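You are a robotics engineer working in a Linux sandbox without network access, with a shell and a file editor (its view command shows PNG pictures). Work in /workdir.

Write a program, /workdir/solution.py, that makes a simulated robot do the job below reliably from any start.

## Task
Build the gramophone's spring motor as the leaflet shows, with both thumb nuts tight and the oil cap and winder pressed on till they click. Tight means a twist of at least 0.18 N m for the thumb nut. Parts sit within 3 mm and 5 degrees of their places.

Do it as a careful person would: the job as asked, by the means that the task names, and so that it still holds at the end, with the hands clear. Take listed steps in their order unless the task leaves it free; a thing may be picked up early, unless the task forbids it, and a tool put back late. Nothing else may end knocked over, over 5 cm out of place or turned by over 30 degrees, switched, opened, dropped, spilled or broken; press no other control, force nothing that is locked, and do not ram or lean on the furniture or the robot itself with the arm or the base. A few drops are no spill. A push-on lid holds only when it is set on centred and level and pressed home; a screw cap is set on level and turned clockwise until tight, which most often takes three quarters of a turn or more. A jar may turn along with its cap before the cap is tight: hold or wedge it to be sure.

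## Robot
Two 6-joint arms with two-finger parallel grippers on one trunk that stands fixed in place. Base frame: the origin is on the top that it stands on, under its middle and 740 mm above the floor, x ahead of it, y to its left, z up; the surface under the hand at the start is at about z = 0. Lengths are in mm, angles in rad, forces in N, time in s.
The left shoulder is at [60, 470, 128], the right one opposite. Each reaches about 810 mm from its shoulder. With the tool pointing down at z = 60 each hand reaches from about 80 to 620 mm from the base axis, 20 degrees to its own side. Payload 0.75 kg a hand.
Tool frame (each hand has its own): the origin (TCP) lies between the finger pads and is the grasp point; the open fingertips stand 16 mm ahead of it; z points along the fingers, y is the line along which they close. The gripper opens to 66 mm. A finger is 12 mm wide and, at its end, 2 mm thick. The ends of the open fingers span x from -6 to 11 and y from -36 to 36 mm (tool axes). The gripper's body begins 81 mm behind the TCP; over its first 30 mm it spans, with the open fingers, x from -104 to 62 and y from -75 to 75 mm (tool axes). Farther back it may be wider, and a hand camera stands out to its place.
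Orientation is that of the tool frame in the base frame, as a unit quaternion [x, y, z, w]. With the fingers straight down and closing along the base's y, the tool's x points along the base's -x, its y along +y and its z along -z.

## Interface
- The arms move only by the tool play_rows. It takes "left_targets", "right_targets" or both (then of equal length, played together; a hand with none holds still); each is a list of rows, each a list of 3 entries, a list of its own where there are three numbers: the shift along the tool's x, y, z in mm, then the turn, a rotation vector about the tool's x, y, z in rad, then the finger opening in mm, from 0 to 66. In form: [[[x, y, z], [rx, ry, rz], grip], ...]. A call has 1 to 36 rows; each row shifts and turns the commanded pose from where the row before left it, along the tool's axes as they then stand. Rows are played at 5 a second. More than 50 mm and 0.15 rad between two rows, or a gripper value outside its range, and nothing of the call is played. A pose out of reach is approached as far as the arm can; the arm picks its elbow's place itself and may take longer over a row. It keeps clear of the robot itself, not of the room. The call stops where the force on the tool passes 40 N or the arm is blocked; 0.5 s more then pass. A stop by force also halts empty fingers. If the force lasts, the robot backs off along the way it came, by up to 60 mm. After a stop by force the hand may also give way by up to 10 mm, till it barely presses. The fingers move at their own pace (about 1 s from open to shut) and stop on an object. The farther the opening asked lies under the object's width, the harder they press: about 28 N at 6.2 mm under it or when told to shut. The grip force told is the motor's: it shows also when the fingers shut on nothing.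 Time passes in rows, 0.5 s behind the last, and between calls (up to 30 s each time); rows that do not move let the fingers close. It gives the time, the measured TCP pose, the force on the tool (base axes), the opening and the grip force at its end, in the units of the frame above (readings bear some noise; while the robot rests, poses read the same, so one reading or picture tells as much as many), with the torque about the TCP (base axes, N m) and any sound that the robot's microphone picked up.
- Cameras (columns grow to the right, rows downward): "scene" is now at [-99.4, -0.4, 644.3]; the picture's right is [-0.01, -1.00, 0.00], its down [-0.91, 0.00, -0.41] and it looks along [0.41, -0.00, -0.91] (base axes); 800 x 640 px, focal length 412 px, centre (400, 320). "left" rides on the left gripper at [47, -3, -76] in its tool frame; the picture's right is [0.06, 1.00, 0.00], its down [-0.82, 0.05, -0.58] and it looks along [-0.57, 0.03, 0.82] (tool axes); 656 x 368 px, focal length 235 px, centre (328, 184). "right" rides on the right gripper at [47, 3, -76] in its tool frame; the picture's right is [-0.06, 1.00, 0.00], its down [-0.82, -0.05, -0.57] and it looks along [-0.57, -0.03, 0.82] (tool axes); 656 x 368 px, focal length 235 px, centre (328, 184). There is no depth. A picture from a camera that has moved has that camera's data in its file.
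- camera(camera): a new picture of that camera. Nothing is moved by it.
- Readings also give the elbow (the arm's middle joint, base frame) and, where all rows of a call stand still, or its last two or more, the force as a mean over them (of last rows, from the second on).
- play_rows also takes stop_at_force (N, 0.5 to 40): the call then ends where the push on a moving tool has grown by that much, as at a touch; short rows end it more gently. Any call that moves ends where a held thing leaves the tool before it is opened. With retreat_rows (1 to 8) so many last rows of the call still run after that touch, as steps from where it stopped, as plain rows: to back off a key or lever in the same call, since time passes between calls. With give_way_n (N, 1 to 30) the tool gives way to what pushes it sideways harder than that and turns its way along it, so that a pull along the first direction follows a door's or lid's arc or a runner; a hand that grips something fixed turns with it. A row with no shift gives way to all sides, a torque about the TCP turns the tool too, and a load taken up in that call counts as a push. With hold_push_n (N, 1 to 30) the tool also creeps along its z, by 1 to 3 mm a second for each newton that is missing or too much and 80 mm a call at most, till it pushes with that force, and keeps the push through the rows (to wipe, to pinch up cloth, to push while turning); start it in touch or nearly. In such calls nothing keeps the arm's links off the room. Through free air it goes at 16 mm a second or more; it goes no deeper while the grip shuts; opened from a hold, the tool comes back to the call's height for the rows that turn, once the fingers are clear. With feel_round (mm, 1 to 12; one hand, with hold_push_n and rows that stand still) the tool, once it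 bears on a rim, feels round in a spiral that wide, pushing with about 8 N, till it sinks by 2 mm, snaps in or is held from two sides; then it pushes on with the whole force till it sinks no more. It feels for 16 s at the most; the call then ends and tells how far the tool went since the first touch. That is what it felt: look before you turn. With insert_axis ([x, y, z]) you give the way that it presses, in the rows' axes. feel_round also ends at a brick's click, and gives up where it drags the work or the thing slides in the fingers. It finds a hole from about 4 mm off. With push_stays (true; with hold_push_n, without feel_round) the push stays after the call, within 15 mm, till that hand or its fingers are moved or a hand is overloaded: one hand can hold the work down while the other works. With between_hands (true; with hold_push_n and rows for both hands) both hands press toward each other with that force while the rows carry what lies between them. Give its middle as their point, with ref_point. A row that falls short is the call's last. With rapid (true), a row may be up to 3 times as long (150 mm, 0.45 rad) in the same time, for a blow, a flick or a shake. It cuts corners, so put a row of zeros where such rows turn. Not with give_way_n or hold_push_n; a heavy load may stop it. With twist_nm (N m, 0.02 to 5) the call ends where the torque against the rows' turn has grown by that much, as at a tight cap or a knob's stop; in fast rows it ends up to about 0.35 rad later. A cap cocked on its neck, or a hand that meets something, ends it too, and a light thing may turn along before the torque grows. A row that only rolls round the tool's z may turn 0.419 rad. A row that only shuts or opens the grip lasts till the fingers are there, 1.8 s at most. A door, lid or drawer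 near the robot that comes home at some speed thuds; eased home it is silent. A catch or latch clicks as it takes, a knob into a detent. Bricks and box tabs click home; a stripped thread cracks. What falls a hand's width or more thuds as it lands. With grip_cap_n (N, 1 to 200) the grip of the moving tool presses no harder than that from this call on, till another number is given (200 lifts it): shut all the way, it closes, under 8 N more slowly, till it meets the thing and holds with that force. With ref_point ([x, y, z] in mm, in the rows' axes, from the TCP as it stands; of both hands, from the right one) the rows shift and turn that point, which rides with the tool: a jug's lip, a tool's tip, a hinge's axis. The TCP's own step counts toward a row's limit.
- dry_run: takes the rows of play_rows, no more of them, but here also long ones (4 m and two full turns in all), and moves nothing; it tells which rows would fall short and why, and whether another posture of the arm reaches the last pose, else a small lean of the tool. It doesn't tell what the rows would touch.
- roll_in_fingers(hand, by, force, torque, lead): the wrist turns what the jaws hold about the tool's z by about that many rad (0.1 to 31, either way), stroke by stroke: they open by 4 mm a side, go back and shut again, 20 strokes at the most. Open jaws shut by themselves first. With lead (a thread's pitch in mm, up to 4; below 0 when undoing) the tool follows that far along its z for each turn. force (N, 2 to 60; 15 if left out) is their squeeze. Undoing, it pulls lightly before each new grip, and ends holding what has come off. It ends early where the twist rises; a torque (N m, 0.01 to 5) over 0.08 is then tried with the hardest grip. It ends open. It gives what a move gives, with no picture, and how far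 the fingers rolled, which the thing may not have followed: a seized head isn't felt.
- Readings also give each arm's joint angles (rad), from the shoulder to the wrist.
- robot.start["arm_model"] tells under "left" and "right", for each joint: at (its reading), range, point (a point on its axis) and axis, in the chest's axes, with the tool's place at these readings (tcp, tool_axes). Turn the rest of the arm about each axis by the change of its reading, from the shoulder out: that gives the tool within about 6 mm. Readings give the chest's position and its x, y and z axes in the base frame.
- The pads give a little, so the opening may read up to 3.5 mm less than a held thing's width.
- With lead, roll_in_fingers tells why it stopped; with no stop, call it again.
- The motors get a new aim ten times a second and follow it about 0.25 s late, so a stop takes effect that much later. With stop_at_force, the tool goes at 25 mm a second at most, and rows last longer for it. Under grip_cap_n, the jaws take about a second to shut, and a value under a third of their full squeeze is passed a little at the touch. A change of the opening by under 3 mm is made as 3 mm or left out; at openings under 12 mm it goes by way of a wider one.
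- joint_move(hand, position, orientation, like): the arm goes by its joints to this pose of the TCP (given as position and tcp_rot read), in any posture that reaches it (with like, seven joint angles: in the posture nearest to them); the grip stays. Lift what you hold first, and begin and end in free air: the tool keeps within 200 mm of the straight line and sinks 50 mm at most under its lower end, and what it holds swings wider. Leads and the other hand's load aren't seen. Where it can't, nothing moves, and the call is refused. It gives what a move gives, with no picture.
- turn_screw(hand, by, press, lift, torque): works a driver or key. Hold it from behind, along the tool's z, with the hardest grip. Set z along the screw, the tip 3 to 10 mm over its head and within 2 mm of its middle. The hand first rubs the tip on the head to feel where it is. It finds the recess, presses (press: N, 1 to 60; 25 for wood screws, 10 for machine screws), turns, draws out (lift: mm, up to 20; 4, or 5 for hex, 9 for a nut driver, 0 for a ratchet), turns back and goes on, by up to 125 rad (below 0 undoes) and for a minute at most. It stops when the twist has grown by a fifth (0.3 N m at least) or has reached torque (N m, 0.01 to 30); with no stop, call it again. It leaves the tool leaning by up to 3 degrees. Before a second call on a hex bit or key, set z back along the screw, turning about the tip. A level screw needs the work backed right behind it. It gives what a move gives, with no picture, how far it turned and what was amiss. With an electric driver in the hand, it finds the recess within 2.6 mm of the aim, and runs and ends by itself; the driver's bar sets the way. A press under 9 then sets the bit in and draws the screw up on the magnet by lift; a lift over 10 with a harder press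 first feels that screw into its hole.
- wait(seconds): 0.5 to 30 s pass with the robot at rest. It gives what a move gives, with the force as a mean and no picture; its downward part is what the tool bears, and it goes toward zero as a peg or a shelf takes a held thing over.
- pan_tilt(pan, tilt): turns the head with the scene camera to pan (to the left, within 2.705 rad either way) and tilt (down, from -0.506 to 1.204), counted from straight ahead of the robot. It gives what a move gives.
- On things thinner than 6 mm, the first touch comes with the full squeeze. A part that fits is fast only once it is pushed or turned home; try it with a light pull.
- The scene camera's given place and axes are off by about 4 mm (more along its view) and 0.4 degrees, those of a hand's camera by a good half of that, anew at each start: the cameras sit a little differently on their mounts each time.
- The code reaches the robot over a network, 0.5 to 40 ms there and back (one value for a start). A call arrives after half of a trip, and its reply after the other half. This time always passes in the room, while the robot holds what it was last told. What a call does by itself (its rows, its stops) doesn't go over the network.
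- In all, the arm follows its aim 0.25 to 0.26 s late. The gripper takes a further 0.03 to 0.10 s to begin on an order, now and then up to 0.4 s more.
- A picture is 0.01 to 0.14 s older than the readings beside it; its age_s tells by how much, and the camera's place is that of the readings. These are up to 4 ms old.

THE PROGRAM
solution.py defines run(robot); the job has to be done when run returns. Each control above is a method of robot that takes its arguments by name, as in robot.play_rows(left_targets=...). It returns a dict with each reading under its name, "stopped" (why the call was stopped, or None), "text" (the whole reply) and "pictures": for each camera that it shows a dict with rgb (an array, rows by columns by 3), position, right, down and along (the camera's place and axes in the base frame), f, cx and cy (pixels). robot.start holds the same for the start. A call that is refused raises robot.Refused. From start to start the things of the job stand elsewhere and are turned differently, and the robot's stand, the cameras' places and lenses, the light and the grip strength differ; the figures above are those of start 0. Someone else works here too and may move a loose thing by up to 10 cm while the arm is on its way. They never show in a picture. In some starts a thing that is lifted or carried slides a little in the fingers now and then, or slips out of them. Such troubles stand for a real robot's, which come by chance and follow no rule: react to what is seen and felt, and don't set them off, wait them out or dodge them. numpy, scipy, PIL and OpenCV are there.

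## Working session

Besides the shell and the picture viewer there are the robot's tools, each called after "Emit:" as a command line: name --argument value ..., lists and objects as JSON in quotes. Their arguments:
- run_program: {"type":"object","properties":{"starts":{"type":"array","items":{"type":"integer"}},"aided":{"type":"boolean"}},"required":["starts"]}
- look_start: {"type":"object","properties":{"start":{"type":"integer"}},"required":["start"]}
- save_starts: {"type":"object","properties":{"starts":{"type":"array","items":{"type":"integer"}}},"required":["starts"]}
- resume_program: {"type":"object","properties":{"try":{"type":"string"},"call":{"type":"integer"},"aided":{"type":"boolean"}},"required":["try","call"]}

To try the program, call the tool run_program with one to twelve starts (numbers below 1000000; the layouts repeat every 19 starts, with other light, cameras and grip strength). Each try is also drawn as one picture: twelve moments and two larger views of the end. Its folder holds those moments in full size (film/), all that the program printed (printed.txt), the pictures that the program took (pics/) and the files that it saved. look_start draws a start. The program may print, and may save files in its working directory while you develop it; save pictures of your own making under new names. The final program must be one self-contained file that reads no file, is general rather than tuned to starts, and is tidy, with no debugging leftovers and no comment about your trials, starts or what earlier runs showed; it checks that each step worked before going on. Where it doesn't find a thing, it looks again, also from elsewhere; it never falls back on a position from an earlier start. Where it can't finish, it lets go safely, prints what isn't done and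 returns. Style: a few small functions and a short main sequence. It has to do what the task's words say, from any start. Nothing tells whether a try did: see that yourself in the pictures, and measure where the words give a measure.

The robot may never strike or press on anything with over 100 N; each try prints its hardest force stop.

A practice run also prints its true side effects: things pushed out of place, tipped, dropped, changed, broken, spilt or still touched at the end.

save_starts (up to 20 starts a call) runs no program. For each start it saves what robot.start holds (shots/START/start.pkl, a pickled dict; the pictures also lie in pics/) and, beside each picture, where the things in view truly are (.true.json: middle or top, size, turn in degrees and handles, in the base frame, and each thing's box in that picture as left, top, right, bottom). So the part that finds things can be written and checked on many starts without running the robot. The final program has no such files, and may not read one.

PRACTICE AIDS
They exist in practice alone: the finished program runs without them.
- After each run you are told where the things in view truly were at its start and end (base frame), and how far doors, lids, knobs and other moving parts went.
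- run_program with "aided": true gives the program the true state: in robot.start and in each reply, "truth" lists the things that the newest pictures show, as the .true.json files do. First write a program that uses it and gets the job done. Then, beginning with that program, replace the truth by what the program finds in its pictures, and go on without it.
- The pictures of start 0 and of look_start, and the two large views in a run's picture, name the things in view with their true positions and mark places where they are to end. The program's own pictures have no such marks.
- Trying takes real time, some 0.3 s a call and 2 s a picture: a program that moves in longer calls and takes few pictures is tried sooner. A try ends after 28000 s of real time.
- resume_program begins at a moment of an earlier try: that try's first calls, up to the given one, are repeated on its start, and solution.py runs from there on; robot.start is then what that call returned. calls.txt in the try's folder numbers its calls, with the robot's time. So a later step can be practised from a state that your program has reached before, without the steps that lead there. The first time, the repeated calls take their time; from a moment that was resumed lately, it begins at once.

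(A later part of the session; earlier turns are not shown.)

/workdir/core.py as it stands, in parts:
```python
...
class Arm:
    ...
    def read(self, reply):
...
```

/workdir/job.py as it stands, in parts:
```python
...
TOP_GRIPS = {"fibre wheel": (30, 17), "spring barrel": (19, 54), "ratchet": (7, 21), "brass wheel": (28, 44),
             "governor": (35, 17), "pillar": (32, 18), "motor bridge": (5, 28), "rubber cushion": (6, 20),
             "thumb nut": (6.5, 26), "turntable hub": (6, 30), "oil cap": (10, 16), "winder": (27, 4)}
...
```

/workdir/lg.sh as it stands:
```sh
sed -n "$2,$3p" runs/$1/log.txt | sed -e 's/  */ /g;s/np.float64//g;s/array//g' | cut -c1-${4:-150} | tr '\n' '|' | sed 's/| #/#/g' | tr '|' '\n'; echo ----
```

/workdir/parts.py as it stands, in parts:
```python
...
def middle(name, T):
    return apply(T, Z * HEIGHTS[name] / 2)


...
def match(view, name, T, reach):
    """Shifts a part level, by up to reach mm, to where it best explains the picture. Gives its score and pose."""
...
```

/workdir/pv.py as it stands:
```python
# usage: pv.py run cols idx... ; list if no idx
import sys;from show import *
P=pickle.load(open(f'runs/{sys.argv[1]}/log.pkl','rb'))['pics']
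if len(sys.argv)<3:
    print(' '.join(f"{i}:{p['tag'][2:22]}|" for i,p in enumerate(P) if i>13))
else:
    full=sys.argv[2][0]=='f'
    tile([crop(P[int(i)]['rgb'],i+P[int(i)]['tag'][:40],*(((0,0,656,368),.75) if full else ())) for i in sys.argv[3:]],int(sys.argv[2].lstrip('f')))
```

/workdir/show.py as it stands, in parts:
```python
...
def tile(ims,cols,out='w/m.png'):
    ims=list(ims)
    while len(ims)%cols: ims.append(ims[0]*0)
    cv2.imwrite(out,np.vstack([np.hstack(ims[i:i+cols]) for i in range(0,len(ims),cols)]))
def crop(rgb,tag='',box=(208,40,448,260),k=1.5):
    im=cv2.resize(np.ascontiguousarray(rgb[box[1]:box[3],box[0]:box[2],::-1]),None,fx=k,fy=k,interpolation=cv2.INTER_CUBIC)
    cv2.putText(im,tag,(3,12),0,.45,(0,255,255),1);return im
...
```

```bash
cd /workdir; ./lg.sh 023_start52 78 130 200; echo; ./lg.sh 023_start56 95 135 200
```

```text
 #28
mounted ratchet 0.56 [0.2 0. ] [([200.0, 45.0, 51.0], 0)]
===== brass wheel 2 220
survey 47 [('pillar', [130.0, -334.0, 21.0], 0, 15), ('thumb nut', [196.0, -397.0, 7.0], 0, 16)] [('pillar', ([-17., -37.]))]
reach brass wheel left [114.5 197.6 -0. ] yaw -75.0 lean 0.0 room 4#29
inspect brass wheel [-0.2 0.6 0. 0. 0. 0. ] ['brass w-0:0.76', 'rubber -0:0.41', 'brass w~6:0.37', 'pillar-0:0.30']#30
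sight 0.04 [ 1.6 -8.6 0. 0. ]
SETBACK the brass wheel isn't where it was seen
survey 45 [('brass wheel', [21.0, 169.0, 20.0], 180, 16), ('thumb nut', [196.0, -397.0, 7.0], 0, 16)] [('pillar', ([-18., -48.]))]
reach brass wheel left [ 18.3 163.9 -0. ] yaw -120.0 lean 0.0 room 4#31
inspect brass wheel [4.6 8.6 0. 0. 0. 0. ] ['brass w-0:0.54', 'pillar-0:0.39', 'oil cap0:0.38', 'rubber -0:0.38']#32
sight 0.49 [2.6 3.7 0. 0. ]#33
sight 0.44 [0. 0.1 0. 0. ]
closed 10.1 32.8 44 [ 3.9 0.8 40.1]
SETBACK the fingers didn't get the brass wheel
reach brass wheel left [ 16.5 164. -0. ] yaw -165.0 lean 0.0 room 4#34
inspect brass wheel [7.9 5.4 0. 0. 0. 0. ] ['brass w-0:0.55', 'pillar-0:0.43', 'rubber -0:0.38', 'oil cap0:0.34']#35
sight 0.46 [4.9 1.4 0. 0. ]#36
sight 0.43 [0.3 0.5 0. 0. ]
closed 9.8 32.6 44 [ 3.2 -0.2 40.3]
SETBACK the fingers didn't get the brass wheel
reach brass wheel left [ 16.8 164. -0. ] yaw -30.0 lean 0.0 room 4#37
inspect brass wheel [1.7 5. 0. 0. 0. 0. ] ['brass w-0:0.62', 'rubber -0:0.50', 'pillar-0:0.46', 'turntab-0:0.37']#38
sight 0.53 [-0.1 0.6 0. 0. ]#39
sight 0.41 [-5.3 5.8 0. 0. ]#40
sight 0.43 [ 0.2 -0.5 0. 0. ]
closed 9.8 32.4 44 [ 2.2 -0.6 40.8]
SETBACK the fingers didn't get the brass wheel
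reach brass wheel left [ 18.5 166.2 -0. ] yaw -210.0 lean 0.0 room 4#41
inspect brass wheel [4.4 2.3 0. 0. 0. 0. ] ['brass w-0:0.61', 'rubber -0:0.47', 'pillar-0:0.44', 'oil cap0:0.44']#42
sight 0.45 [ 7.8 -2.9 0. 0. ]#43
sight 0.44 [1.5 1.8 0. 0. ]
closed 10.1 32.7 44 [ 3.6 -1.7 40.8]
SETBACK the fingers didn't get the brass wheel
reach brass wheel left [ 18.2 165.8 -0. ] yaw 15.0 lean 0.0 room 4#44
inspect brass wheel [1.9 3.4 0. 0. 0. 0. ] ['brass w-0:0.64', 'rubber -0:0.52', 'pillar-0:0.46', 'oil cap0:0.38']#45
----

lowered [ 0.5 0.2 30.6 0.2 0.2 0. ] F [ 0.1 -0.6 2.1] 43.9
lowered [ 0.4 -0.9 16.7 -0.1 0.1 0. ] F [ 0.1 -1.6 13.5] 43.9#33
mounted brass wheel 0.42 [-0.4 -2.2] [([200.0, 9.0, 38.0], 0)]
===== governor 4 258
survey 38 [] [('pillar', ([156., 9.])), ('pillar', ([-17., 47.]))]
reach governor left [312.2 277.1 -0. ] yaw -34.06 lean 0.0 room 4#34
inspect governor [-6.2 -8.1 0. 0. 0. 5.7] ['governo-0:0.70', 'governo12:0.70', 'rubber -0:0.56', 'thumb n-0:0.52']#35
sight 0.62 [ 1.4 -0.3 0. 1.4]#36
sight 0.36 [ 4.5 -0.4 0. 2.8]#37
sight 0.36 [ 0.2 -0.7 0. 5.7]
closed 13.9 29.1 17 [ 3.3 -0.4 46.9]#38
in hand 0.25 [ 2.5 -1.3 -0. 0. 0. 0. ] ([-5.0, 5.0, 12.0], 1)
bed 1.0 [1.7 0.6 2.5] 0.15
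near [ 0.2 0.3 82.8 0.1 0. 0. ] F [ 3.7 -14.8 1.8] 13.6
sunk [-0.2 1.4 65.9 1.7 0.5 0. ] F [-2.4 7.7 -2. ] 13.6
lowered [ 0.5 -0.9 49.2 -0.6 -0.1 0.1] F [ 1.7 -8.7 7. ] 13.6
 push 4 [199.6 -53.8 92.2] [-1.7 1.8 9.1] 
lowered [-3.8 -5. 34.2 -1.5 -0.2 -0.2] F [-5.2 11. 15.6] 13.3
 push 4 [199.9 -58.4 81.3] [-3.2 -3. 11.5] 
lowered [-3.9 -6. 34.4 -2. -0.3 -0.6] F [-5. 9.7 17.8] 13.3
 push 4 [199. -64.3 81.9] [-0.9 0.1 11.4] 
SETBACK the governor slipped out of the fingers
survey 38 [('governor', [158.0, -46.0, 27.0], 96, 999)] [('pillar', ([165., 11.])), ('pillar', ([-16., 47.]))]#39
bed 0.81 [0.4 1.5 1.3] -0.1#40
mounted governor 0.11 [0.6 0.2] [([158.0, -46.0, 27.0], 96)]
SETBACK it isn't on its post
survey 39 [('governor', [158.0, -46.0, 27.0], 96, 999)] [('pillar', ([156., 9.])), ('pillar', ([-17., 47.]))]#41
peer [156. 9.3 0. ] [('rubber cushion', ([ 180., -253., 0.]), (0.84)), ('thumb nut', ([ 79., -309., -0.]), (0.74)), ('thumb nut', ([ 81., -307., -0.]), (0.64)), ('winder', ([ 183., -163., 14.]), (0.59#42
peer [300. 70. 0.] [('rubber cushion', ([317., 34., -0.]), (0.92)), ('pillar', ([322., -70., -0.]), (0.7)), ('pillar', ([322., -70., 0.]), (0.7)), ('pillar', ([382., 5., -0.]), (0.54)), ('pillar', ([3#43
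peer [300. -70. 0.] [('rubber cushion', ([316., 37., -0.]), (0.9)), ('pillar', ([321., -66., -0.]), (0.63)), ('pillar', ([321., -66., -0.]), (0.62)), ('pillar', ([381., 8., -0.]), (0.62)), ('pillar', 
----
```

```bash
cd /workdir; grep -n "=====" runs/023_start55/log.txt; ./lg.sh 023_start55 195 262 220
```

```text
19:===== fibre wheel 3 119
39:===== spring barrel 1 149
66:===== ratchet 1 211
87:===== brass wheel 2 249
106:===== governor 4 281
127:===== pillar 0 325
158:===== pillar 5 390
178:===== motor bridge 3 426
196:===== rubber cushion 0 460
229:===== rubber cushion 5 527
249:===== thumb nut 0 563
292:===== thumb nut 5 720
319:===== winder 1 850
362:===== turntable hub 3 953
382:===== oil cap 4 986
mounted motor bridge 0.63 [0.1 0.3] [([200.0, 0.0, 65.0], 0)]
===== rubber cushion 0 460
survey 38 [] []
reach rubber cushion right [ 95. -247.4 -0. ] yaw 75.0 lean 0.0 room 4#59
inspect rubber cushion [0.7 0.4 0. 0. 0. 0. ] ['rubber -0:0.92', 'oil cap0:0.33', 'thumb n-0:0.28', 'turntab-0:0.21']#60
sight 0.92 [0.1 0.1 0. 0. ]
 push 3 [ 96.8 -243.4 16.2] [-0.6 -1.5 17.5] 
table at 0.4#61
sight 0.88 [-0.4 0.1 0. 0. ]
closed 17.2 9.5 20 [ 4.1 0.6 18.8]
set aside rubber cushion [105. -75. 0.]
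 down [105.7 -75.1 -1.7] [-0.3 -2.7 10.4]
survey 36 [] []
reach rubber cushion left [105.6 -75.6 -0. ] yaw -90.0 lean 0.0 room 4#62
inspect rubber cushion [-0.3 0.7 0. 0. 0. 0. ] ['rubber -0:0.91', 'oil cap0:0.37', 'thumb n-0:0.27', 'turntab-0:0.24']#63
sight 0.88 [-0.2 1.2 0. 0. ]
 push 3 [105.1 -76.7 15.6] [-0.6 -2.9 4.3] 
table at -0.12#64
sight 0.8 [-0.4 -0.8 0. 0. ]
closed 17.2 8.9 20 [ 2.2 -0.3 17.1]#65
in hand 0.48 [ 1.8 -0.3 0. -0. -0. -0. ] ([-6.0, -2.0, -2.0], 2)
bed 1.0 [ 0.1 -0.4 -0.3] -0.04
near [ 0.1 -0.2 93.3 -0.2 -0.1 -0.1] F [ 1.8 -4.9 2.9] 17.2
sunk [-0.4 -0.1 83.6 0.9 0.3 -0.1] F [ 0.5 -0.6 3.2] 17.7
lowered [ 0.1 -1.6 68.9 -0.3 -0.1 -0.1] F [ 0.1 0.5 12.5] 18.2#66
mounted rubber cushion 0.75 [ 0.4 -1.5] [([200.0, 90.0, 74.0], 0)]
===== rubber cushion 5 527
survey 35 [] []
reach rubber cushion right [ 155.1 -253.3 -0. ] yaw 60.0 lean 0.0 room 4#67
inspect rubber cushion [-0. 0.7 0. 0. 0. 0. ] ['rubber -0:0.95', 'oil cap0:0.32', 'thumb n-0:0.30', 'turntab-0:0.22']#68
sight 0.93 [0. 0. 0. 0.]
 push 3 [ 157. -249.6 16.8] [-0.9 -0.4 13.7] 
table at 0.97#69
sight 0.94 [-0.1 0.5 0. 0. ]
closed 17.4 7.8 20 [ 3.1 0.3 18.8]#70
in hand 0.6 [ 2.6 -0.1 0. -0. -0. -0. ] ([-6.0, -5.0, 0.0], 0)
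bed 1.0 [-0.5 0.2 -0.4] 0.12
near [-0. -0.3 93.1 -0.3 0. -0.2] F [ 0.8 -1.8 0. ] 17.2
sunk [ 0.4 0.1 84.9 -1.1 0.3 0.1] F [-0.8 -4.8 7.8] 17.2
lowered [-0.2 2.3 66.8 0.4 0.1 0. ] F [ 1. 2.8 10.3] 15.6#71
mounted rubber cushion 0.36 [ 0. -6.3] [([200.0, -99.0, 78.0], 90)]
===== thumb nut 0 563
survey 36 [] []
reach thumb nut right [366.8 -39.5 0. ] yaw 90.0 lean 0.0 room 4#72
inspect thumb nut [-2.1 0.1 -0. 0. 0. 0. ] ['thumb n-0:0.90', 'winder0:0.29', 'turntab-0:0.28', 'winder~14:0.27']#73
sight 0.83 [0. 0.4 0. 0. ]
 push 3 [364.9 -37.9 17.3] [-0.6 0. 3.7] 
table at 1.47#74
sight 0.76 [0.1 1.3 0. 0. ]
closed 25.0 33.2 26 [-0.6 0.1 19.6]
set aside thumb nut [315. -15. 0.]
 down [315.2 -16.2 0. ] [-3.1 -5.2 10.4]
----
```

```bash
cd /workdir; cat show.py; python3 pv.py 023_start56 3 34 35 36 37 38 40; cp w/m.png w/m1.png; python3 pv.py 023_start55 3 68 69 70 71 65 66
```

```text
import pickle,sys,cv2,numpy as np
def tile(ims,cols,out='w/m.png'):
    ims=list(ims)
    while len(ims)%cols: ims.append(ims[0]*0)
    cv2.imwrite(out,np.vstack([np.hstack(ims[i:i+cols]) for i in range(0,len(ims),cols)]))
def crop(rgb,tag='',box=(208,40,448,260),k=1.5):
    im=cv2.resize(np.ascontiguousarray(rgb[box[1]:box[3],box[0]:box[2],::-1]),None,fx=k,fy=k,interpolation=cv2.INTER_CUBIC)
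    cv2.putText(im,tag,(3,12),0,.45,(0,255,255),1);return im
if __name__=='__main__':
    P=pickle.load(open(sys.argv[1]+'/log.pkl','rb'))['pics']
    tile([crop(p['rgb'],p['tag']) for p in P if any(p['tag'].endswith(t) for t in sys.argv[3:])],int(sys.argv[2]))
```

View /workdir/w/m1.png

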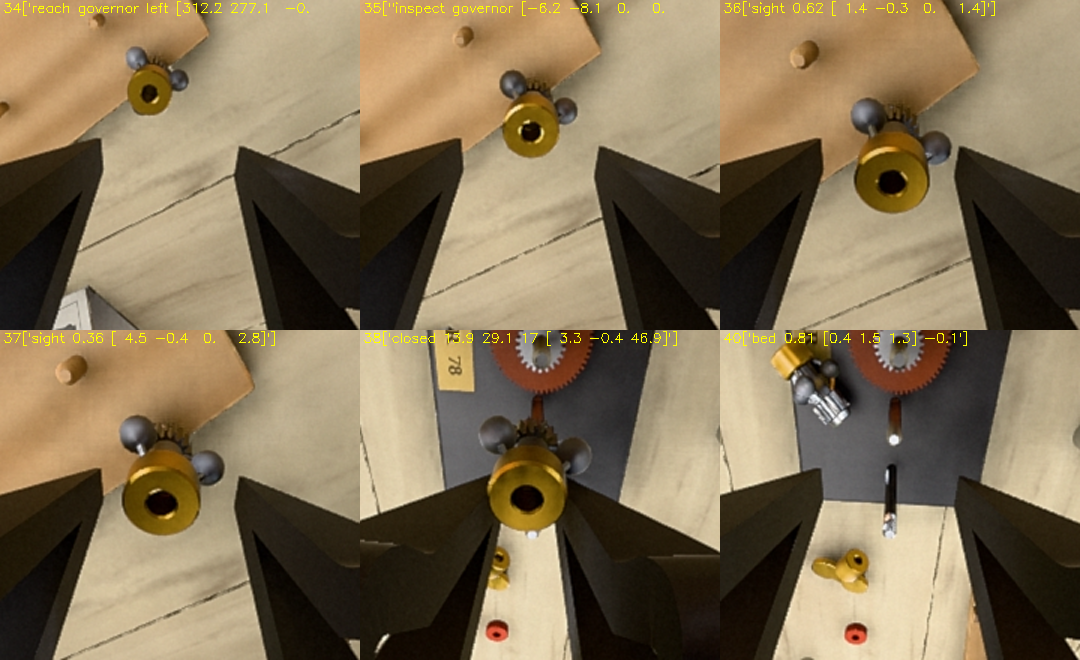

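View /workdir/w/m.png

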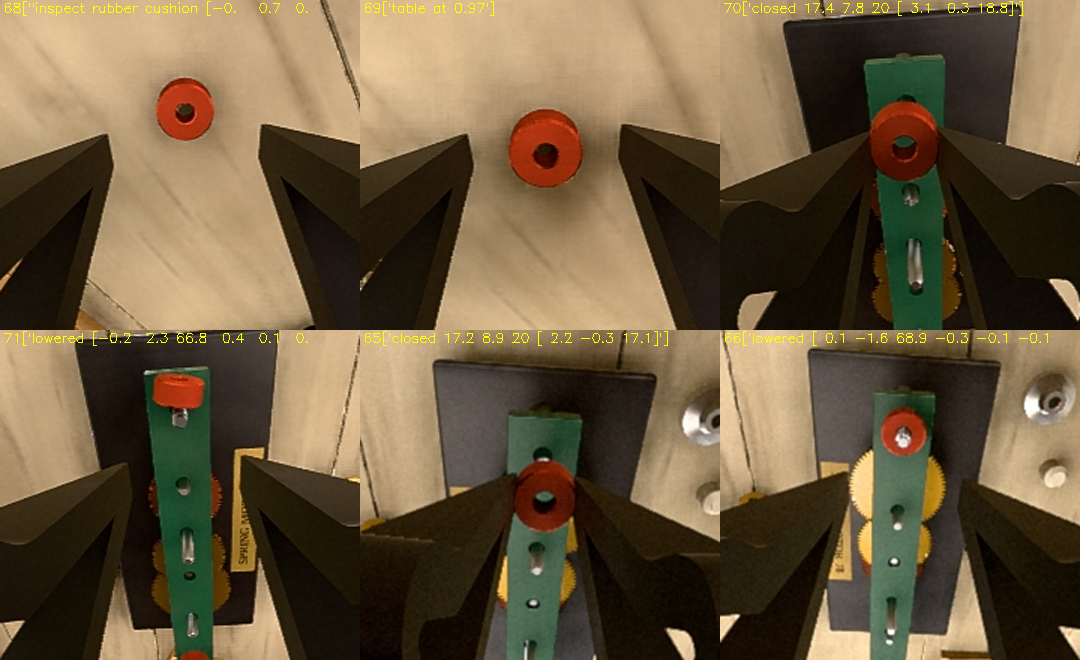

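```bash
cd /workdir; cat > d1.py <<'E'
import sys,re,glob,pickle
from job import *
np.set_printoptions(precision=1,suppress=True,linewidth=200)
rows=[]
num=lambda s:[float(x) for x in re.findall(r'-?\d+\.?\d*(?:e-?\d+)?',s)]
for run in sorted(glob.glob('runs/022_*')+glob.glob('runs/023_*')):
    L=[re.sub(' +',' ',l) for l in open(run+'/log.txt').read().split('\n')]
    P=pickle.load(open(run+'/log.pkl','rb'))['pics']
    for i,l in enumerate(L):
        if l.startswith('====='): step=l[6:].rsplit(' ',2)[0]; pi=int(l.split()[-2])
        if l.startswith('calib'): bx,by=map(float,l.split('[')[2].split()[:2]); off=np.array([bx-200,by-round(by/50)*50,0])
        if l.startswith('in hand') and L[i+1].startswith('bed'):
            p=P[int(L[i-1].split('#')[1])]
            if not p['truth']: continue
            m=middle(p['held'],p['tool']@p['hold'])
            ts=[t for t in p['truth'] if t['name']==p['held']]
            if not ts: continue
            t=min(ts,key=lambda t:norm(t['centre']-m))
            shift=np.array(num(L[i+1])[1:4])
            e=np.array(t['centre'])+off+shift-m
            if norm(e)>15: continue
            et=p['tool'][:3,:3].T@e
            ih=num(l)
            felt=any(x.startswith('felt') for x in L[i:i+6])
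            rows.append((p['held'],run[5:],ih[0],ih[1],ih[2],*et,t['tilt'],felt))
pickle.dump(rows,open('w/inhand.pkl','wb'))
for n in TOP_GRIPS:
    R=np.array([r[2:] for r in rows if r[0]==n],float)
    if len(R)==0: continue
    print(f'{n:15s} n={len(R)} score {R[:,0].mean():.2f} min {R[:,0].min():.2f} meas',R[:,1:3].mean(0),R[:,1:3].std(0),'true',R[:,3:6].mean(0),R[:,3:6].std(0),'resid',(R[:,3:5]-R[:,1:3]).mean(0),(R[:,3:5]-R[:,1:3]).std(0),'felt',int(R[:,7].sum()))
for r in rows:
    if r[-1] or r[0]=='rubber cushion': print(r[0][:8],r[1],np.array(r[2:],float))
E
python3 d1.py
```

```text
fibre wheel     n=18 score 0.35 min 0.21 meas [-0.3 -0.1] [0.8 0.5] true [ 0.4 -0.3 -1.2] [0.5 0.5 0.9] resid [ 0.7 -0.1] [1.1 0.7] felt 2
spring barrel   n=18 score 0.46 min 0.38 meas [-0.7  0.1] [0.9 0.2] true [-0.   0.2 -0.1] [0.7 0.4 1.5] resid [0.6 0.1] [0.9 0.5] felt 3
ratchet         n=18 score 0.44 min 0.30 meas [0. 0.] [0.8 0.2] true [ 0.1 -0.   0.2] [0.9 0.4 0.9] resid [ 0.1 -0. ] [0.7 0.5] felt 3
brass wheel     n=17 score 0.52 min 0.48 meas [-0.9 -0.1] [0.9 0.1] true [-0.3 -0.  -0.7] [0.8 0.3 1. ] resid [0.5 0.1] [0.8 0.3] felt 4
governor        n=16 score 0.44 min 0.27 meas [-0.6 -0.2] [1.1 0.9] true [-1.1  0.3 -0.8] [1.6 1.8 1.5] resid [-0.6  0.5] [2.  1.6] felt 2
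pillar          n=32 score 0.53 min 0.33 meas [-0.2  0. ] [0.7 0.1] true [-0.5  0.3 -0.1] [0.7 0.8 1.1] resid [-0.3  0.3] [0.8 0.7] felt 4
motor bridge    n=16 score 0.53 min 0.35 meas [-0.2 -0. ] [0.3 0.1] true [-0.5 -0.  -1. ] [0.4 0.5 0.6] resid [-0.3 -0. ] [0.3 0.5] felt 0
rubber cushion  n=30 score 0.54 min 0.44 meas [0.7 0. ] [1.  0.2] true [-0.6  0.1  1.1] [1.  0.7 1.4] resid [-1.2  0.1] [0.8 0.7] felt 0
thumb nut       n=31 score 0.55 min 0.40 meas [0.2 0. ] [1.  0.2] true [-0.5  0.2  0.7] [1.  1.  1.1] resid [-0.7  0.2] [0.9 1. ] felt 11
turntable hub   n=15 score 0.44 min 0.39 meas [0.1 0. ] [0.5 0.1] true [0.  0.1 0.9] [0.7 0.6 1. ] resid [-0.1  0. ] [0.6 0.6] felt 0
oil cap         n=15 score 0.24 min 0.15 meas [1.1 0.1] [2.8 0.7] true [ 0.1  0.  -0.8] [0.9 0.7 1.2] resid [-1.  -0.1] [3.3 1.2] felt 0
winder          n=15 score 0.48 min 0.41 meas [0.3 0.1] [0.5 0.2] true [ 0.1 -0.1  0.2] [0.7 0.6 1.3] resid [-0.2 -0.2] [0.7 0.6] felt 2
pillar 022_start1 [ 0.4 -0.2  0.1 -1.6  1.3  0.9  0.   1. ]
rubber c 022_start1 [ 0.6 -1.1  0.2 -1.6  0.6 -1.   1.   0. ]
rubber c 022_start1 [ 0.5 -0.3 -0.  -1.9  1.2  2.1  1.   0. ]
thumb nu 022_start1 [ 0.5  1.   0.1 -1.9  1.   3.2  1.   1. ]
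ratchet 022_start13 [ 0.5  0.5 -0.1  1.9  0.3 -0.5  0.   1. ]
governor 022_start13 [ 0.3  2.8 -0.9 -2.   0.5  2.3  1.   1. ]
rubber c 022_start13 [0.5 1.6 0.  0.5 0.  1.2 0.  0. ]
rubber c 022_start13 [ 0.5  0.4  0.1 -1.4 -0.6  1.3  0.   0. ]
brass wh 022_start2 [ 0.5 -0.3 -0.2  0.2 -0.1 -1.7  0.   1. ]
rubber c 022_start2 [ 0.5  1.2 -0.1 -0.1 -0.1  1.5  1.   0. ]
rubber c 022_start2 [ 0.4  0.7 -0.   0.1  0.6  1.7  2.   0. ]
thumb nu 022_start2 [ 0.6 -1.   0.1 -3.1 -0.6  2.1  1.   1. ]
rubber c 022_start3 [ 0.5  0.4  0.1 -1.1  0.3  1.4  1.   0. ]
rubber c 022_start3 [ 0.5  0.7  0.2 -1.8  0.2  2.6  0.   0. ]
thumb nu 022_start3 [ 0.5  0.1  0.7 -2.4 -0.2  2.5  0.   1. ]
winder 022_start3 [ 0.5  1.2  0.3  1.   0.  -0.8  0.   1. ]
rubber c 022_start5 [0.6 1.3 0.3 0.6 0.2 0.4 1.  0. ]
rubber c 022_start5 [ 0.6  0.6 -0.4 -0.5 -0.   1.1  0.   0. ]
thumb nu 022_start5 [ 0.6  2.  -0.   0.1 -0.1  2.4  1.   1. ]
thumb nu 022_start5 [ 0.5  0.6 -0.5 -1.1 -0.7  1.   1.   1. ]
brass wh 022_start9 [ 0.5 -1.8 -0.2 -1.2  0.2 -0.8  0.   1. ]
rubber c 022_start9 [ 0.5  0.5 -0.2 -0.8  0.9  0.6  0.   0. ]
rubber c 022_start9 [ 0.5  0.6 -0.1 -1.9  1.2  3.4  1.   0. ]
spring b 023_start42 [ 0.4 -1.5 -0.2 -0.2  0.7 -1.1  0.   1. ]
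rubber c 023_start42 [ 0.6  0.6 -0.   0.1  1.5 -0.2  1.   0. ]
rubber c 023_start42 [ 0.6 -1.2 -0.1 -1.5  0.5 -0.   0.   0. ]
winder 023_start42 [ 0.5  1.1 -0.1  0.4  0.6  1.8  1.   1. ]
rubber c 023_start44 [ 0.5 -0.5 -0.1 -2.4  0.1  1.2  1.   0. ]
rubber c 023_start44 [ 0.6  0.9  0.3 -0.  -0.9 -0.1  0.   0. ]
ratchet 023_start45 [ 0.5  0.8  0.3  1.3 -0.4 -0.5  1.   1. ]
brass wh 023_start45 [ 0.5 -2.4 -0.  -1.5  0.3  0.3  0.   1. ]
pillar 023_start45 [0.7 0.4 0.2 0.8 0.7 1.  0.  1. ]
rubber c 023_start45 [ 0.5 -0.1  0.1 -0.8 -0.3  1.6  0.   0. ]
rubber c 023_start45 [ 0.6  2.2  0.1  0.4 -1.6  1.6  0.   0. ]
thumb nu 023_start45 [ 0.6  4.1  0.1  1.8 -0.7  4.2  1.   1. ]
thumb nu 023_start45 [ 0.5  0.7 -0.   0.7 -1.7 -0.5  0.   1. ]
spring b 023_start46 [ 0.5 -0.9  0.6  0.5  0.7 -1.3  0.   1. ]
brass wh 023_start46 [ 0.6 -0.3 -0.1 -2.3  0.2  2.   1.   1. ]
ratchet 023_start48 [ 0.4  0.5 -0.4  0.8  0.4 -0.7  1.   1. ]
rubber c 023_start48 [ 0.6  0.4  0.2 -0.5 -0.3 -0.3  0.   0. ]
rubber c 023_start48 [ 0.5  1.4  0.5 -1.4 -0.5  4.7  0.   0. ]
governor 023_start49 [ 0.3 -0.4 -1.   0.4  0.6  2.1  4.   1. ]
rubber c 023_start49 [ 0.5 -0.5  0.  -0.6  0.2 -1.   4.   0. ]
rubber c 023_start49 [ 0.6  1.8 -0.1 -0.4  0.3  2.1  0.   0. ]
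thumb nu 023_start49 [ 0.6  2.  -0.1  1.   0.4  1.   1.   1. ]
thumb nu 023_start49 [ 0.5  0.5 -0.1  0.1 -0.9 -0.5  1.   1. ]
pillar 023_start50 [ 0.4  0.2 -0.2 -1.2 -0.5  0.6  0.   1. ]
rubber c 023_start50 [ 0.5  2.7 -0.4 -0.2 -0.1  3.1  0.   0. ]
rubber c 023_start50 [ 0.6 -0.4 -0.1 -0.3 -0.5 -1.2  1.   0. ]
spring b 023_start52 [ 0.5  0.   0.  -0.  -0.4  0.2  0.   1. ]
fibre wh 023_start53 [ 0.4 -0.5  0.1  0.6 -0.7 -1.1  0.   1. ]
rubber c 023_start53 [ 0.5  0.9  0.1 -0.2 -0.5  1.   0.   0. ]
rubber c 023_start53 [ 0.5 -0.9  0.3 -1.3 -0.1  1.1  2.   0. ]
fibre wh 023_start54 [ 0.4 -0.6  0.4  0.3 -0.5 -1.1  0.   1. ]
rubber c 023_start54 [ 0.6 -0.4  0.4 -0.5  1.3 -0.8  0.   0. ]
rubber c 023_start54 [ 0.6  1.9  0.1  0.5  0.2 -0.2  1.   0. ]
pillar 023_start55 [ 0.4  0.7 -0.1 -0.4 -0.1  0.5  0.   1. ]
rubber c 023_start55 [ 0.5  1.8 -0.3 -0.2  0.2  2.4  2.   0. ]
rubber c 023_start55 [ 0.6  2.6 -0.1  2.6  0.2  0.1  0.   0. ]
thumb nu 023_start55 [ 0.6  0.7  0.   1.  -0.1  1.2  0.   1. ]
thumb nu 023_start55 [ 0.5 -0.5 -0.4 -1.5 -0.4  0.9  0.   1. ]
```

```bash
cd /workdir; for r in 49 42 54 55; do grep -A1 -B3 "isn't where it was seen" runs/023_start$r/log.txt | sed -e 's/  */ /g;s/np.float64//g;s/array//g' | grep -v '#' | cut -c1-160; done; grep -h -A1 -B3 "isn't where it was seen" runs/022_*/log.txt | sed -e 's/  */ /g;s/np.float64//g;s/array//g' | grep -v '#' | cut -c1-160
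python3 - <<'E'
import glob,re,collections
d=collections.defaultdict(list)
for f in glob.glob('/workdir/runs/02[23]_*/log.txt'):
    if '52' in f: continue
    for l in open(f):
        if l.startswith('reach'): n=re.match(r'reach (.*?) (left|right)',l)[1]
        if l.startswith('closed'): v=l.split(); d[n,v[3]].append(float(v[1]))
for k,v in d.items(): v=sorted(v); print(k,len(v),v[:3],v[len(v)//2],v[-3:])
E
```

```text
inspect governor [ -0.3 1.3 0. -0. -0. -111.2] ['governo-0:0.80', 'rubber -0:0.57', 'thumb n-0:0.45', 'pillar-0:0.42']
sight 0.03 [ -0.2 2.7 0. -17.1]
SETBACK the governor isn't where it was seen
survey 42 [] []
inspect rubber cushion [-0.8 0.1 0. 0. 0. 0. ] ['rubber -0:0.89', 'oil cap0:0.38', 'thumb n-0:0.33', 'turntab-0:0.26']
sight 0.07 [4.9 6. 0. 0. ]
SETBACK the rubber cushion isn't where it was seen
survey 22 [] []
--
sight 0.42 [-0.4 -0.2 0. 0. ]
sight 0.21 [ 0.2 -0.1 0. 0. ]
SETBACK the oil cap isn't where it was seen
survey 13 [] []
inspect ratchet [ 0.4 -0.3 0. 0. 0. 0. ] ['ratchet-0:0.61', 'rubber -0:0.40', 'pillar-0:0.35', 'oil cap0:0.25']
sight 0.02 [3.5 9.8 0. 0. ]
SETBACK the ratchet isn't where it was seen
survey 40 [] []
inspect spring barrel [ 0.1 -2. 0. 0. 0. 0. ] ['spring -0:0.63', 'brass w~6:0.35', 'rubber -0:0.26', 'brass w-0:0.25']
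sight 0.23 [11.6 5.3 0. 0. ]
SETBACK the spring barrel isn't where it was seen
survey 42 [] [('pillar', ([ 459., -215.]))]
--
reach oil cap right [ 138.8 -115.9 0. ] yaw 30.0 lean 0.0 room 3
inspect oil cap [ 0.9 -1.6 0. 0. 0. 0. ] ['oil cap0:0.35', 'oil cap18:0.29']
SETBACK the oil cap isn't where it was seen
survey 25 [('rubber cushion', [134.0, -118.0, 5.0], 180, 72)] []
--
sight 0.5 [-0.4 0.3 0. 0. ]
sight 0.2 [ 0.7 -0.2 -0. 0. ]
SETBACK the oil cap isn't where it was seen
survey 27 [('rubber cushion', [134.0, -118.0, 5.0], 180, 72)] []
inspect fibre wheel [ 1.2 -0.9 0. 0. 0. 0. ] ['fibre w-0:0.65', 'pillar-0:0.54', 'thumb n-0:0.36', 'ratchet-0:0.30']
sight 0.1 [10.6 -1. 0. 0. ]
SETBACK the fibre wheel isn't where it was seen
survey 38 [('brass wheel', [290.0, -170.0, 15.0], 61, 18)] [('pillar', ([ -81., -422.]))]
('fibre wheel', '17') 18 [15.5, 15.5, 15.5] 15.8 [16.0, 16.0, 16.1]
('spring barrel', '54') 18 [52.6, 52.6, 53.0] 54.0 [54.3, 54.3, 54.4]
('ratchet', '21') 19 [19.9, 20.0, 20.0] 20.3 [20.5, 20.5, 20.5]
('brass wheel', '44') 23 [14.1, 15.2, 15.2] 43.8 [44.0, 44.2, 44.3]
('governor', '13.4') 2 [11.9, 12.0] 12.0 [11.9, 12.0]
('governor', '17') 19 [13.9, 15.8, 15.8] 16.4 [17.0, 17.1, 17.3]
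('pillar', '18') 47 [15.8, 15.9, 15.9] 16.8 [17.1, 17.1, 17.2]
('motor bridge', '28') 17 [27.3, 27.4, 27.4] 27.6 [27.7, 27.8, 27.8]
('rubber cushion', '20') 44 [17.0, 17.0, 17.1] 17.4 [18.5, 18.5, 18.5]
('thumb nut', '26') 44 [24.5, 24.5, 24.5] 25.1 [25.2, 25.2, 25.4]
('winder', '18') 18 [18.0, 18.0, 18.0] 18.1 [18.2, 18.2, 18.3]
('winder', '4') 17 [4.0, 4.0, 4.0] 4.2 [4.2, 4.3, 4.3]
('turntable hub', '30') 19 [28.3, 28.3, 28.3] 28.5 [28.9, 29.0, 29.1]
('oil cap', '16') 18 [14.6, 14.6, 14.6] 14.8 [15.0, 15.0, 15.1]
('brass wheel', '12') 4 [11.6, 12.4, 12.6] 12.6 [12.4, 12.6, 12.6]
```

```bash
cd /workdir; ./lg.sh 023_start49 100 128 170; python3 - <<'E'
import pickle
P=pickle.load(open('runs/023_start52/log.pkl','rb'))['pics']
for i in (29,30,31,32): print(i,[t for t in P[i]['truth'] if t['name']=='brass wheel'])
E
python3 pv.py 023_start52 f2 29 30 31 33
```

```text
survey 37 [] [('pillar', ([ 489., -139.]))]
reach governor left [335.2 298.4 -0. ] yaw -28.33 lean 0.0 room 4#34
inspect governor [ -0.3 1.3 0. -0. -0. -111.2] ['governo-0:0.80', 'rubber -0:0.57', 'thumb n-0:0.45', 'pillar-0:0.42']#35
sight 0.03 [ -0.2 2.7 0. -17.1]
SETBACK the governor isn't where it was seen
survey 42 [] []#36
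peer [104.2 187.5 -0. ] [('rubber cushion', ([286., -57., 0.]), (0.85)), ('oil cap', ([98., 75., 0.]), (0.55)), ('turntable hub', ([104., 187., -0.]), (0.54)), ('turntabl
survey 47 [] []
reach governor left [390.9 254.7 10.2] yaw -225.97 lean 0.0 room 1#37
inspect governor [-4.5 -2.2 0. 0. 0. -7.1] ['governo~10:0.41', 'pillar~9:0.34', 'pillar-0:0.23', 'winder~14:0.20']
reach governor left [386.4 252.5 10.2] yaw -224.54 lean 0.0 room 1#38
inspect governor [ 0.2 0.5 0. -0. 0. 1.4] ['governo~10:0.45', 'pillar~9:0.34', 'turntab-0:0.23', 'pillar-0:0.22']#39
sight 0.46 [-0.6 1.8 0. 1.4]#40
sight 0.39 [-0.6 -0.1 0. 0. ]
closed 11.9 28.1 13.4 [10.2 1. 12. ]
reach governor right [ 230.4 -108.5 224.1] yaw 66.53 lean 0.0 room 4
giver [-0.1 0.4 -0.1]#41
sight 0.56 [ 1.2 -0.9 0. -2.8]#42
sight 0.58 [-0.1 -0.5 0. 2.8]#43
----
29 [{'name': 'brass wheel', 'centre': [115.0, 198.0, 20.0], 'size': [45.0, 45.0, 40.0], 'yaw': -53.0, 'tilt': 0, 'foot_top_z': [0.0, 41.0]}]
30 [{'name': 'brass wheel', 'centre': [51.0, 181.0, 22.0], 'size': [45.0, 45.0, 40.0], 'yaw': -92.0, 'tilt': 163, 'foot_top_z': [-7.0, 50.0]}]
31 [{'name': 'brass wheel', 'centre': [21.0, 169.0, 20.0], 'size': [45.0, 45.0, 40.0], 'yaw': -103.0, 'tilt': 180, 'foot_top_z': [0.0, 41.0]}]
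32 [{'name': 'brass wheel', 'centre': [21.0, 169.0, 20.0], 'size': [45.0, 45.0, 40.0], 'yaw': -103.0, 'tilt': 180, 'foot_top_z': [0.0, 41.0]}]
```

View /workdir/w/m.png

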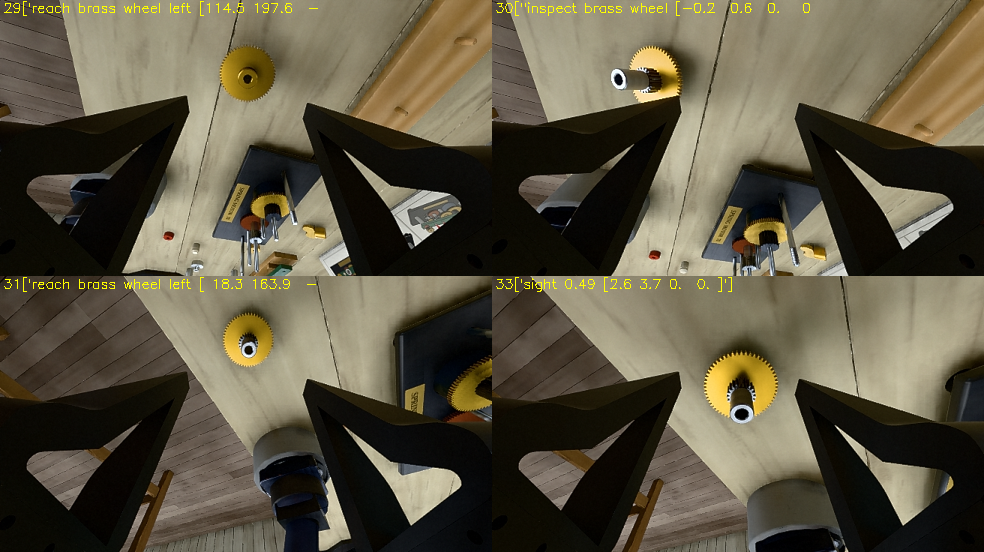

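```bash
cd /workdir; python3 - <<'E'
import glob,re,collections,numpy as np
np.set_printoptions(precision=2,suppress=True,linewidth=200)
d=collections.defaultdict(list)
for f in glob.glob('/workdir/runs/02[23]_*/log.txt'):
    for l in open(f):
        m=re.match(r'mounted (.*?) (-?\d\.\d+) \[(.*?)\]',l)
        if m: d[m[1]].append([float(m[2]),np.hypot(*map(float,m[3].split()))])
for k,v in d.items(): v=np.array(v); print(k,len(v),np.sort(v[:,0])[[0,1,2,len(v)//2,-1]],np.sort(v[:,1])[[len(v)//2,-3,-2,-1]])
d=collections.defaultdict(list)
for f in glob.glob('/workdir/runs/02[23]_*/log.txt'):
    if '52' in f: continue
    for l in open(f):
        if l.startswith('reach'): n=re.match(r'reach (.*?) (left|right)',l)[1];k=0
        if l.startswith('sight'): d[n,min(k,1)].append(float(l.split()[1]));k+=1
        if l.startswith('inspect'): d[n,-1].append(float(l.split(':')[1][:4]))
for k,v in sorted(d.items()): v=np.sort(v); print(k,len(v),v[[0,1,2,3,len(v)//2,-1]])
E
```

```text
fibre wheel 18 [0.5  0.53 0.54 0.55 0.64] [0.91 1.36 1.39 1.5 ]
spring barrel 18 [0.46 0.51 0.51 0.55 0.67] [1.2 1.8 2.  2.2]
ratchet 18 [0.5  0.53 0.56 0.61 0.65] [0.85 1.12 1.2  1.73]
brass wheel 17 [0.42 0.47 0.47 0.49 0.55] [1.22 1.77 1.79 2.24]
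governor 17 [0.11 0.34 0.35 0.43 0.63] [0.51 0.78 0.92 0.95]
pillar 32 [0.32 0.34 0.37 0.5  0.65] [0.6  1.3  1.32 3.9 ]
motor bridge 16 [0.1  0.38 0.41 0.52 0.63] [0.71 1.06 1.14 2.81]
rubber cushion 30 [0.36 0.74 0.74 0.79 0.85] [0.58 1.1  1.55 6.3 ]
thumb nut 31 [0.24 0.68 0.8  0.84 0.87] [1.9  2.8  3.41 6.53]
winder 15 [0.73 0.73 0.78 0.83 0.88] [0.64 1.17 1.21 1.68]
turntable hub 15 [0.45 0.45 0.46 0.51 0.56] [0.41 0.78 0.92 1.25]
oil cap 15 [0.55 0.58 0.61 0.71 0.91] [0.5  0.71 0.85 0.86]
('brass wheel', -1) 24 [0.54 0.59 0.59 0.62 0.75 0.86]
('brass wheel', 0) 27 [0.49 0.53 0.55 0.57 0.64 0.74]
('brass wheel', 1) 34 [0.41 0.42 0.42 0.43 0.53 0.64]
('fibre wheel', -1) 19 [0.58 0.64 0.65 0.65 0.69 0.81]
('fibre wheel', 0) 19 [0.1  0.46 0.47 0.47 0.51 0.74]
('fibre wheel', 1) 18 [0.39 0.39 0.4  0.42 0.44 0.6 ]
('governor', -1) 21 [0.41 0.45 0.52 0.69 0.76 0.82]
('governor', 0) 22 [0.03 0.46 0.53 0.56 0.74 0.82]
('governor', 1) 24 [0.36 0.36 0.39 0.44 0.71 0.79]
('motor bridge', -1) 17 [0.72 0.73 0.75 0.75 0.77 0.8 ]
('motor bridge', 0) 17 [0.71 0.71 0.76 0.76 0.78 0.8 ]
('motor bridge', 1) 17 [0.61 0.65 0.72 0.72 0.76 0.8 ]
('oil cap', -1) 21 [0.35 0.57 0.58 0.6  0.66 0.92]
('oil cap', 0) 20 [0.35 0.42 0.5  0.5  0.62 0.84]
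('oil cap', 1) 21 [0.2  0.21 0.28 0.33 0.45 0.77]
('pillar', -1) 47 [0.54 0.55 0.55 0.57 0.64 0.81]
('pillar', 0) 47 [0.58 0.59 0.59 0.6  0.67 0.74]
('pillar', 1) 47 [0.53 0.58 0.62 0.62 0.66 0.79]
('ratchet', -1) 21 [0.61 0.64 0.64 0.66 0.73 0.79]
('ratchet', 0) 20 [0.02 0.53 0.58 0.6  0.69 0.81]
('ratchet', 1) 20 [0.44 0.5  0.54 0.54 0.61 0.76]
('rubber cushion', -1) 45 [0.89 0.91 0.91 0.91 0.95 0.97]
('rubber cushion', 0) 45 [0.07 0.88 0.9  0.91 0.95 1.  ]
('rubber cushion', 1) 44 [0.69 0.77 0.8  0.8  0.91 0.98]
('spring barrel', -1) 19 [0.61 0.62 0.63 0.65 0.75 0.95]
('spring barrel', 0) 19 [0.23 0.57 0.58 0.59 0.64 0.81]
('spring barrel', 1) 18 [0.44 0.44 0.48 0.48 0.49 0.62]
('thumb nut', -1) 44 [0.8  0.81 0.81 0.81 0.89 0.96]
('thumb nut', 0) 44 [0.78 0.78 0.78 0.79 0.86 0.94]
('thumb nut', 1) 47 [0.69 0.7  0.71 0.71 0.81 0.89]
('turntable hub', -1) 19 [0.42 0.46 0.47 0.47 0.53 0.62]
('turntable hub', 0) 19 [0.43 0.45 0.47 0.48 0.53 0.6 ]
('turntable hub', 1) 20 [0.37 0.43 0.45 0.46 0.52 0.59]
('winder', -1) 20 [0.7  0.78 0.84 0.87 0.9  0.93]
('winder', 0) 35 [0.64 0.71 0.73 0.74 0.85 0.94]
('winder', 1) 52 [0.6  0.64 0.68 0.73 0.84 0.95]
```

```bash
cd /workdir; grep -B3 -E "^mounted (thumb nut 0.[2-6]|pillar 0.3[0-4]|motor bridge 0.[13])" runs/02[23]_*/log.txt | sed -e 's/  */ /g;s/runs\///;s/\/log.txt//' | cut -c1-150; grep -B8 "the oil cap isn't" runs/023_start{42,55}/log.txt | grep '#'
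```

```text
022_start1-sunk [-0.9 -0.9 84.5 -1.2 0.6 0. ] F [-1.1 -2.8 -0.3] 27.3
022_start1-lowered [-0.2 -0. 62.2 -0.2 0.3 -0.1] F [-0.6 0.2 14.4] 27.3
022_start1- #53
022_start1:mounted motor bridge 0.38 [-0.1 -0.4] [([200.0, 1.0, 65.0], 0)]
--
022_start1- #79
022_start1-bed 0.99 [-1.2 -0.5 -0.2] -0.55
022_start1- #80
022_start1:mounted thumb nut 0.24 [-0.4 1.2] []
--
022_start5-lowered [ 0.2 -1.8 30.5 -0.6 0.2 -0.2] F [-0.6 -0.1 2.1] 17.1
022_start5-lowered [ 0.7 -1.5 16.7 -0.1 -0. -0. ] F [-1.3 -1.3 13.2] 17.1
022_start5- #51
022_start5:mounted pillar 0.32 [0. 3.9] [([200.0, -90.0, 39.0], 0)]
--
023_start46-lowered [-0.5 -0.4 60.9 -0.3 -0.1 0.1] F [0.8 2. 9.8] 27.7
023_start46-lowered [-0.4 0.6 60.9 0.3 -0.1 0.1] F [ 0.8 0.5 13.8] 27.7
023_start46- #65
023_start46:mounted motor bridge 0.1 [0.2 2.8] [([200.0, 1.0, 65.0], 0)]
--
023_start50-felt [-0. -1.4 18.4 -1.5 0.2 -1. ] F [-1.1 -0.6 -2.2] 16.0
023_start50-lowered [ 0.1 -0.5 18.2 0.2 -0.2 -0.1] F [2.5 5.4 1.9] 16.0
023_start50- #51
023_start50:mounted pillar 0.34 [1. 0.7] [([200.0, -40.0, 39.0], 0)]
--
023_start55- push 4 [206.6 -81.8 104.5] [ 4.7 15.8 5.3] 
023_start55-felt [-0.1 5.1 85.1 0.2 0.1 0.6] F [0.2 1.1 2.9] 24.4
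023_start55- #84
023_start55:mounted thumb nut 0.68 [1.7 6.3] [([202.0, -87.0, 92.0], 25)]
runs/023_start42/log.txt-   #96
runs/023_start42/log.txt-   #97
runs/023_start42/log.txt-   #98
runs/023_start55/log.txt-   #100
runs/023_start55/log.txt-   #101
runs/023_start55/log.txt-   #102
runs/023_start55/log.txt-   #103
runs/023_start55/log.txt-   #104
```

```bash
cd /workdir; cat > pw.py <<'E'
# usage: pw.py cols run:idx ...
import sys;from show import *
ims=[]
for a in sys.argv[2:]:
    r,i=a.split(':');p=pickle.load(open(f'runs/{r}/log.pkl','rb'))['pics'][int(i)]
    ims.append(crop(p['rgb'],a[4:]+p['tag'][:30],(208,10,448,230),1.3))
tile(ims,int(sys.argv[1]))
E
python3 pw.py 4 023_start46:65 022_start1:53 022_start1:80 022_start5:51 023_start42:98 023_start55:101 023_start55:104 023_start55:84; ./lg.sh 023_start55 268 300 150
```

```text
sight 0.86 [-0.5 -0.3 0. 0. ]
 push 3 [315.3 -16.8 16.2] [ 1.5 -1.6 6.2] 
table at 0.46#77
sight 0.84 [-0.4 -0.7 0. 0. ]
closed 25.0 33.0 26 [ 1.5 -0.2 19.8]#78
in hand 0.61 [ 0.7 0. 0. -0. 0. -0. ] ([-7.0, -1.0, -1.0], 0)
bed 0.95 [-0.1 -0.2 -0.4] -0.14
near [ 0.5 -0.1 93.3 -0. -0.1 0.1] F [ 0.6 -0.7 2.5] 25.0
sunk [ 0. -0.6 85.2 0.7 0.2 -0. ] F [-2.1 3.5 10.1] 24.7
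 push 4 [206.5 90.5 104.2] [ 9.1 -11.5 0.9] 
felt [-0.1 -0. 84.5 1. 0.8 1.1] F [ 0.3 -0.8 -1.6] 24.7#79
mounted thumb nut 0.8 [ 0.2 -3.4] [([200.0, 90.0, 90.0], 0)]
 twist 6 0.08 24.7 [-0.1 0.6 96.8]
 twist 6 0.13 24.7 [ 0.1 0.8 96.8]
 twist 6 0.15 24.7 [ 0.2 0.9 96.8]
 twist 6 0.18 24.7 [ 0.3 1. 96.7]
 twist 6 0.17 24.7 [ 0.4 1.1 96.7]
 twist 6 0.19 24.7 [ 0.5 1.3 96.8]
 twist 6 0.27 24.7 [ 0.7 1.4 96.8]
 twist 6 0.26 24.7 [ 0.8 1.5 96.8]
 twist 6 0.29 24.7 [ 1. 1.6 96.8]
===== thumb nut 5 720
survey 34 [] [('thumb nut', ([250., 105.]))]
reach thumb nut right [ 15.2 -236.8 -0. ] yaw -255.0 lean 0.0 room 4#80
inspect thumb nut [0.6 0.6 0. 0. 0. 0. ] ['thumb n-0:0.90', 'winder0:0.30', 'turntab-0:0.29', 'oil cap0:0.27']#81
sight 0.88 [ 0.3 -0.6 0. 0. ]
 push 3 [ 16.7 -235.5 16.1] [-0.6 0.8 2.4] 
table at 0.38
----
```

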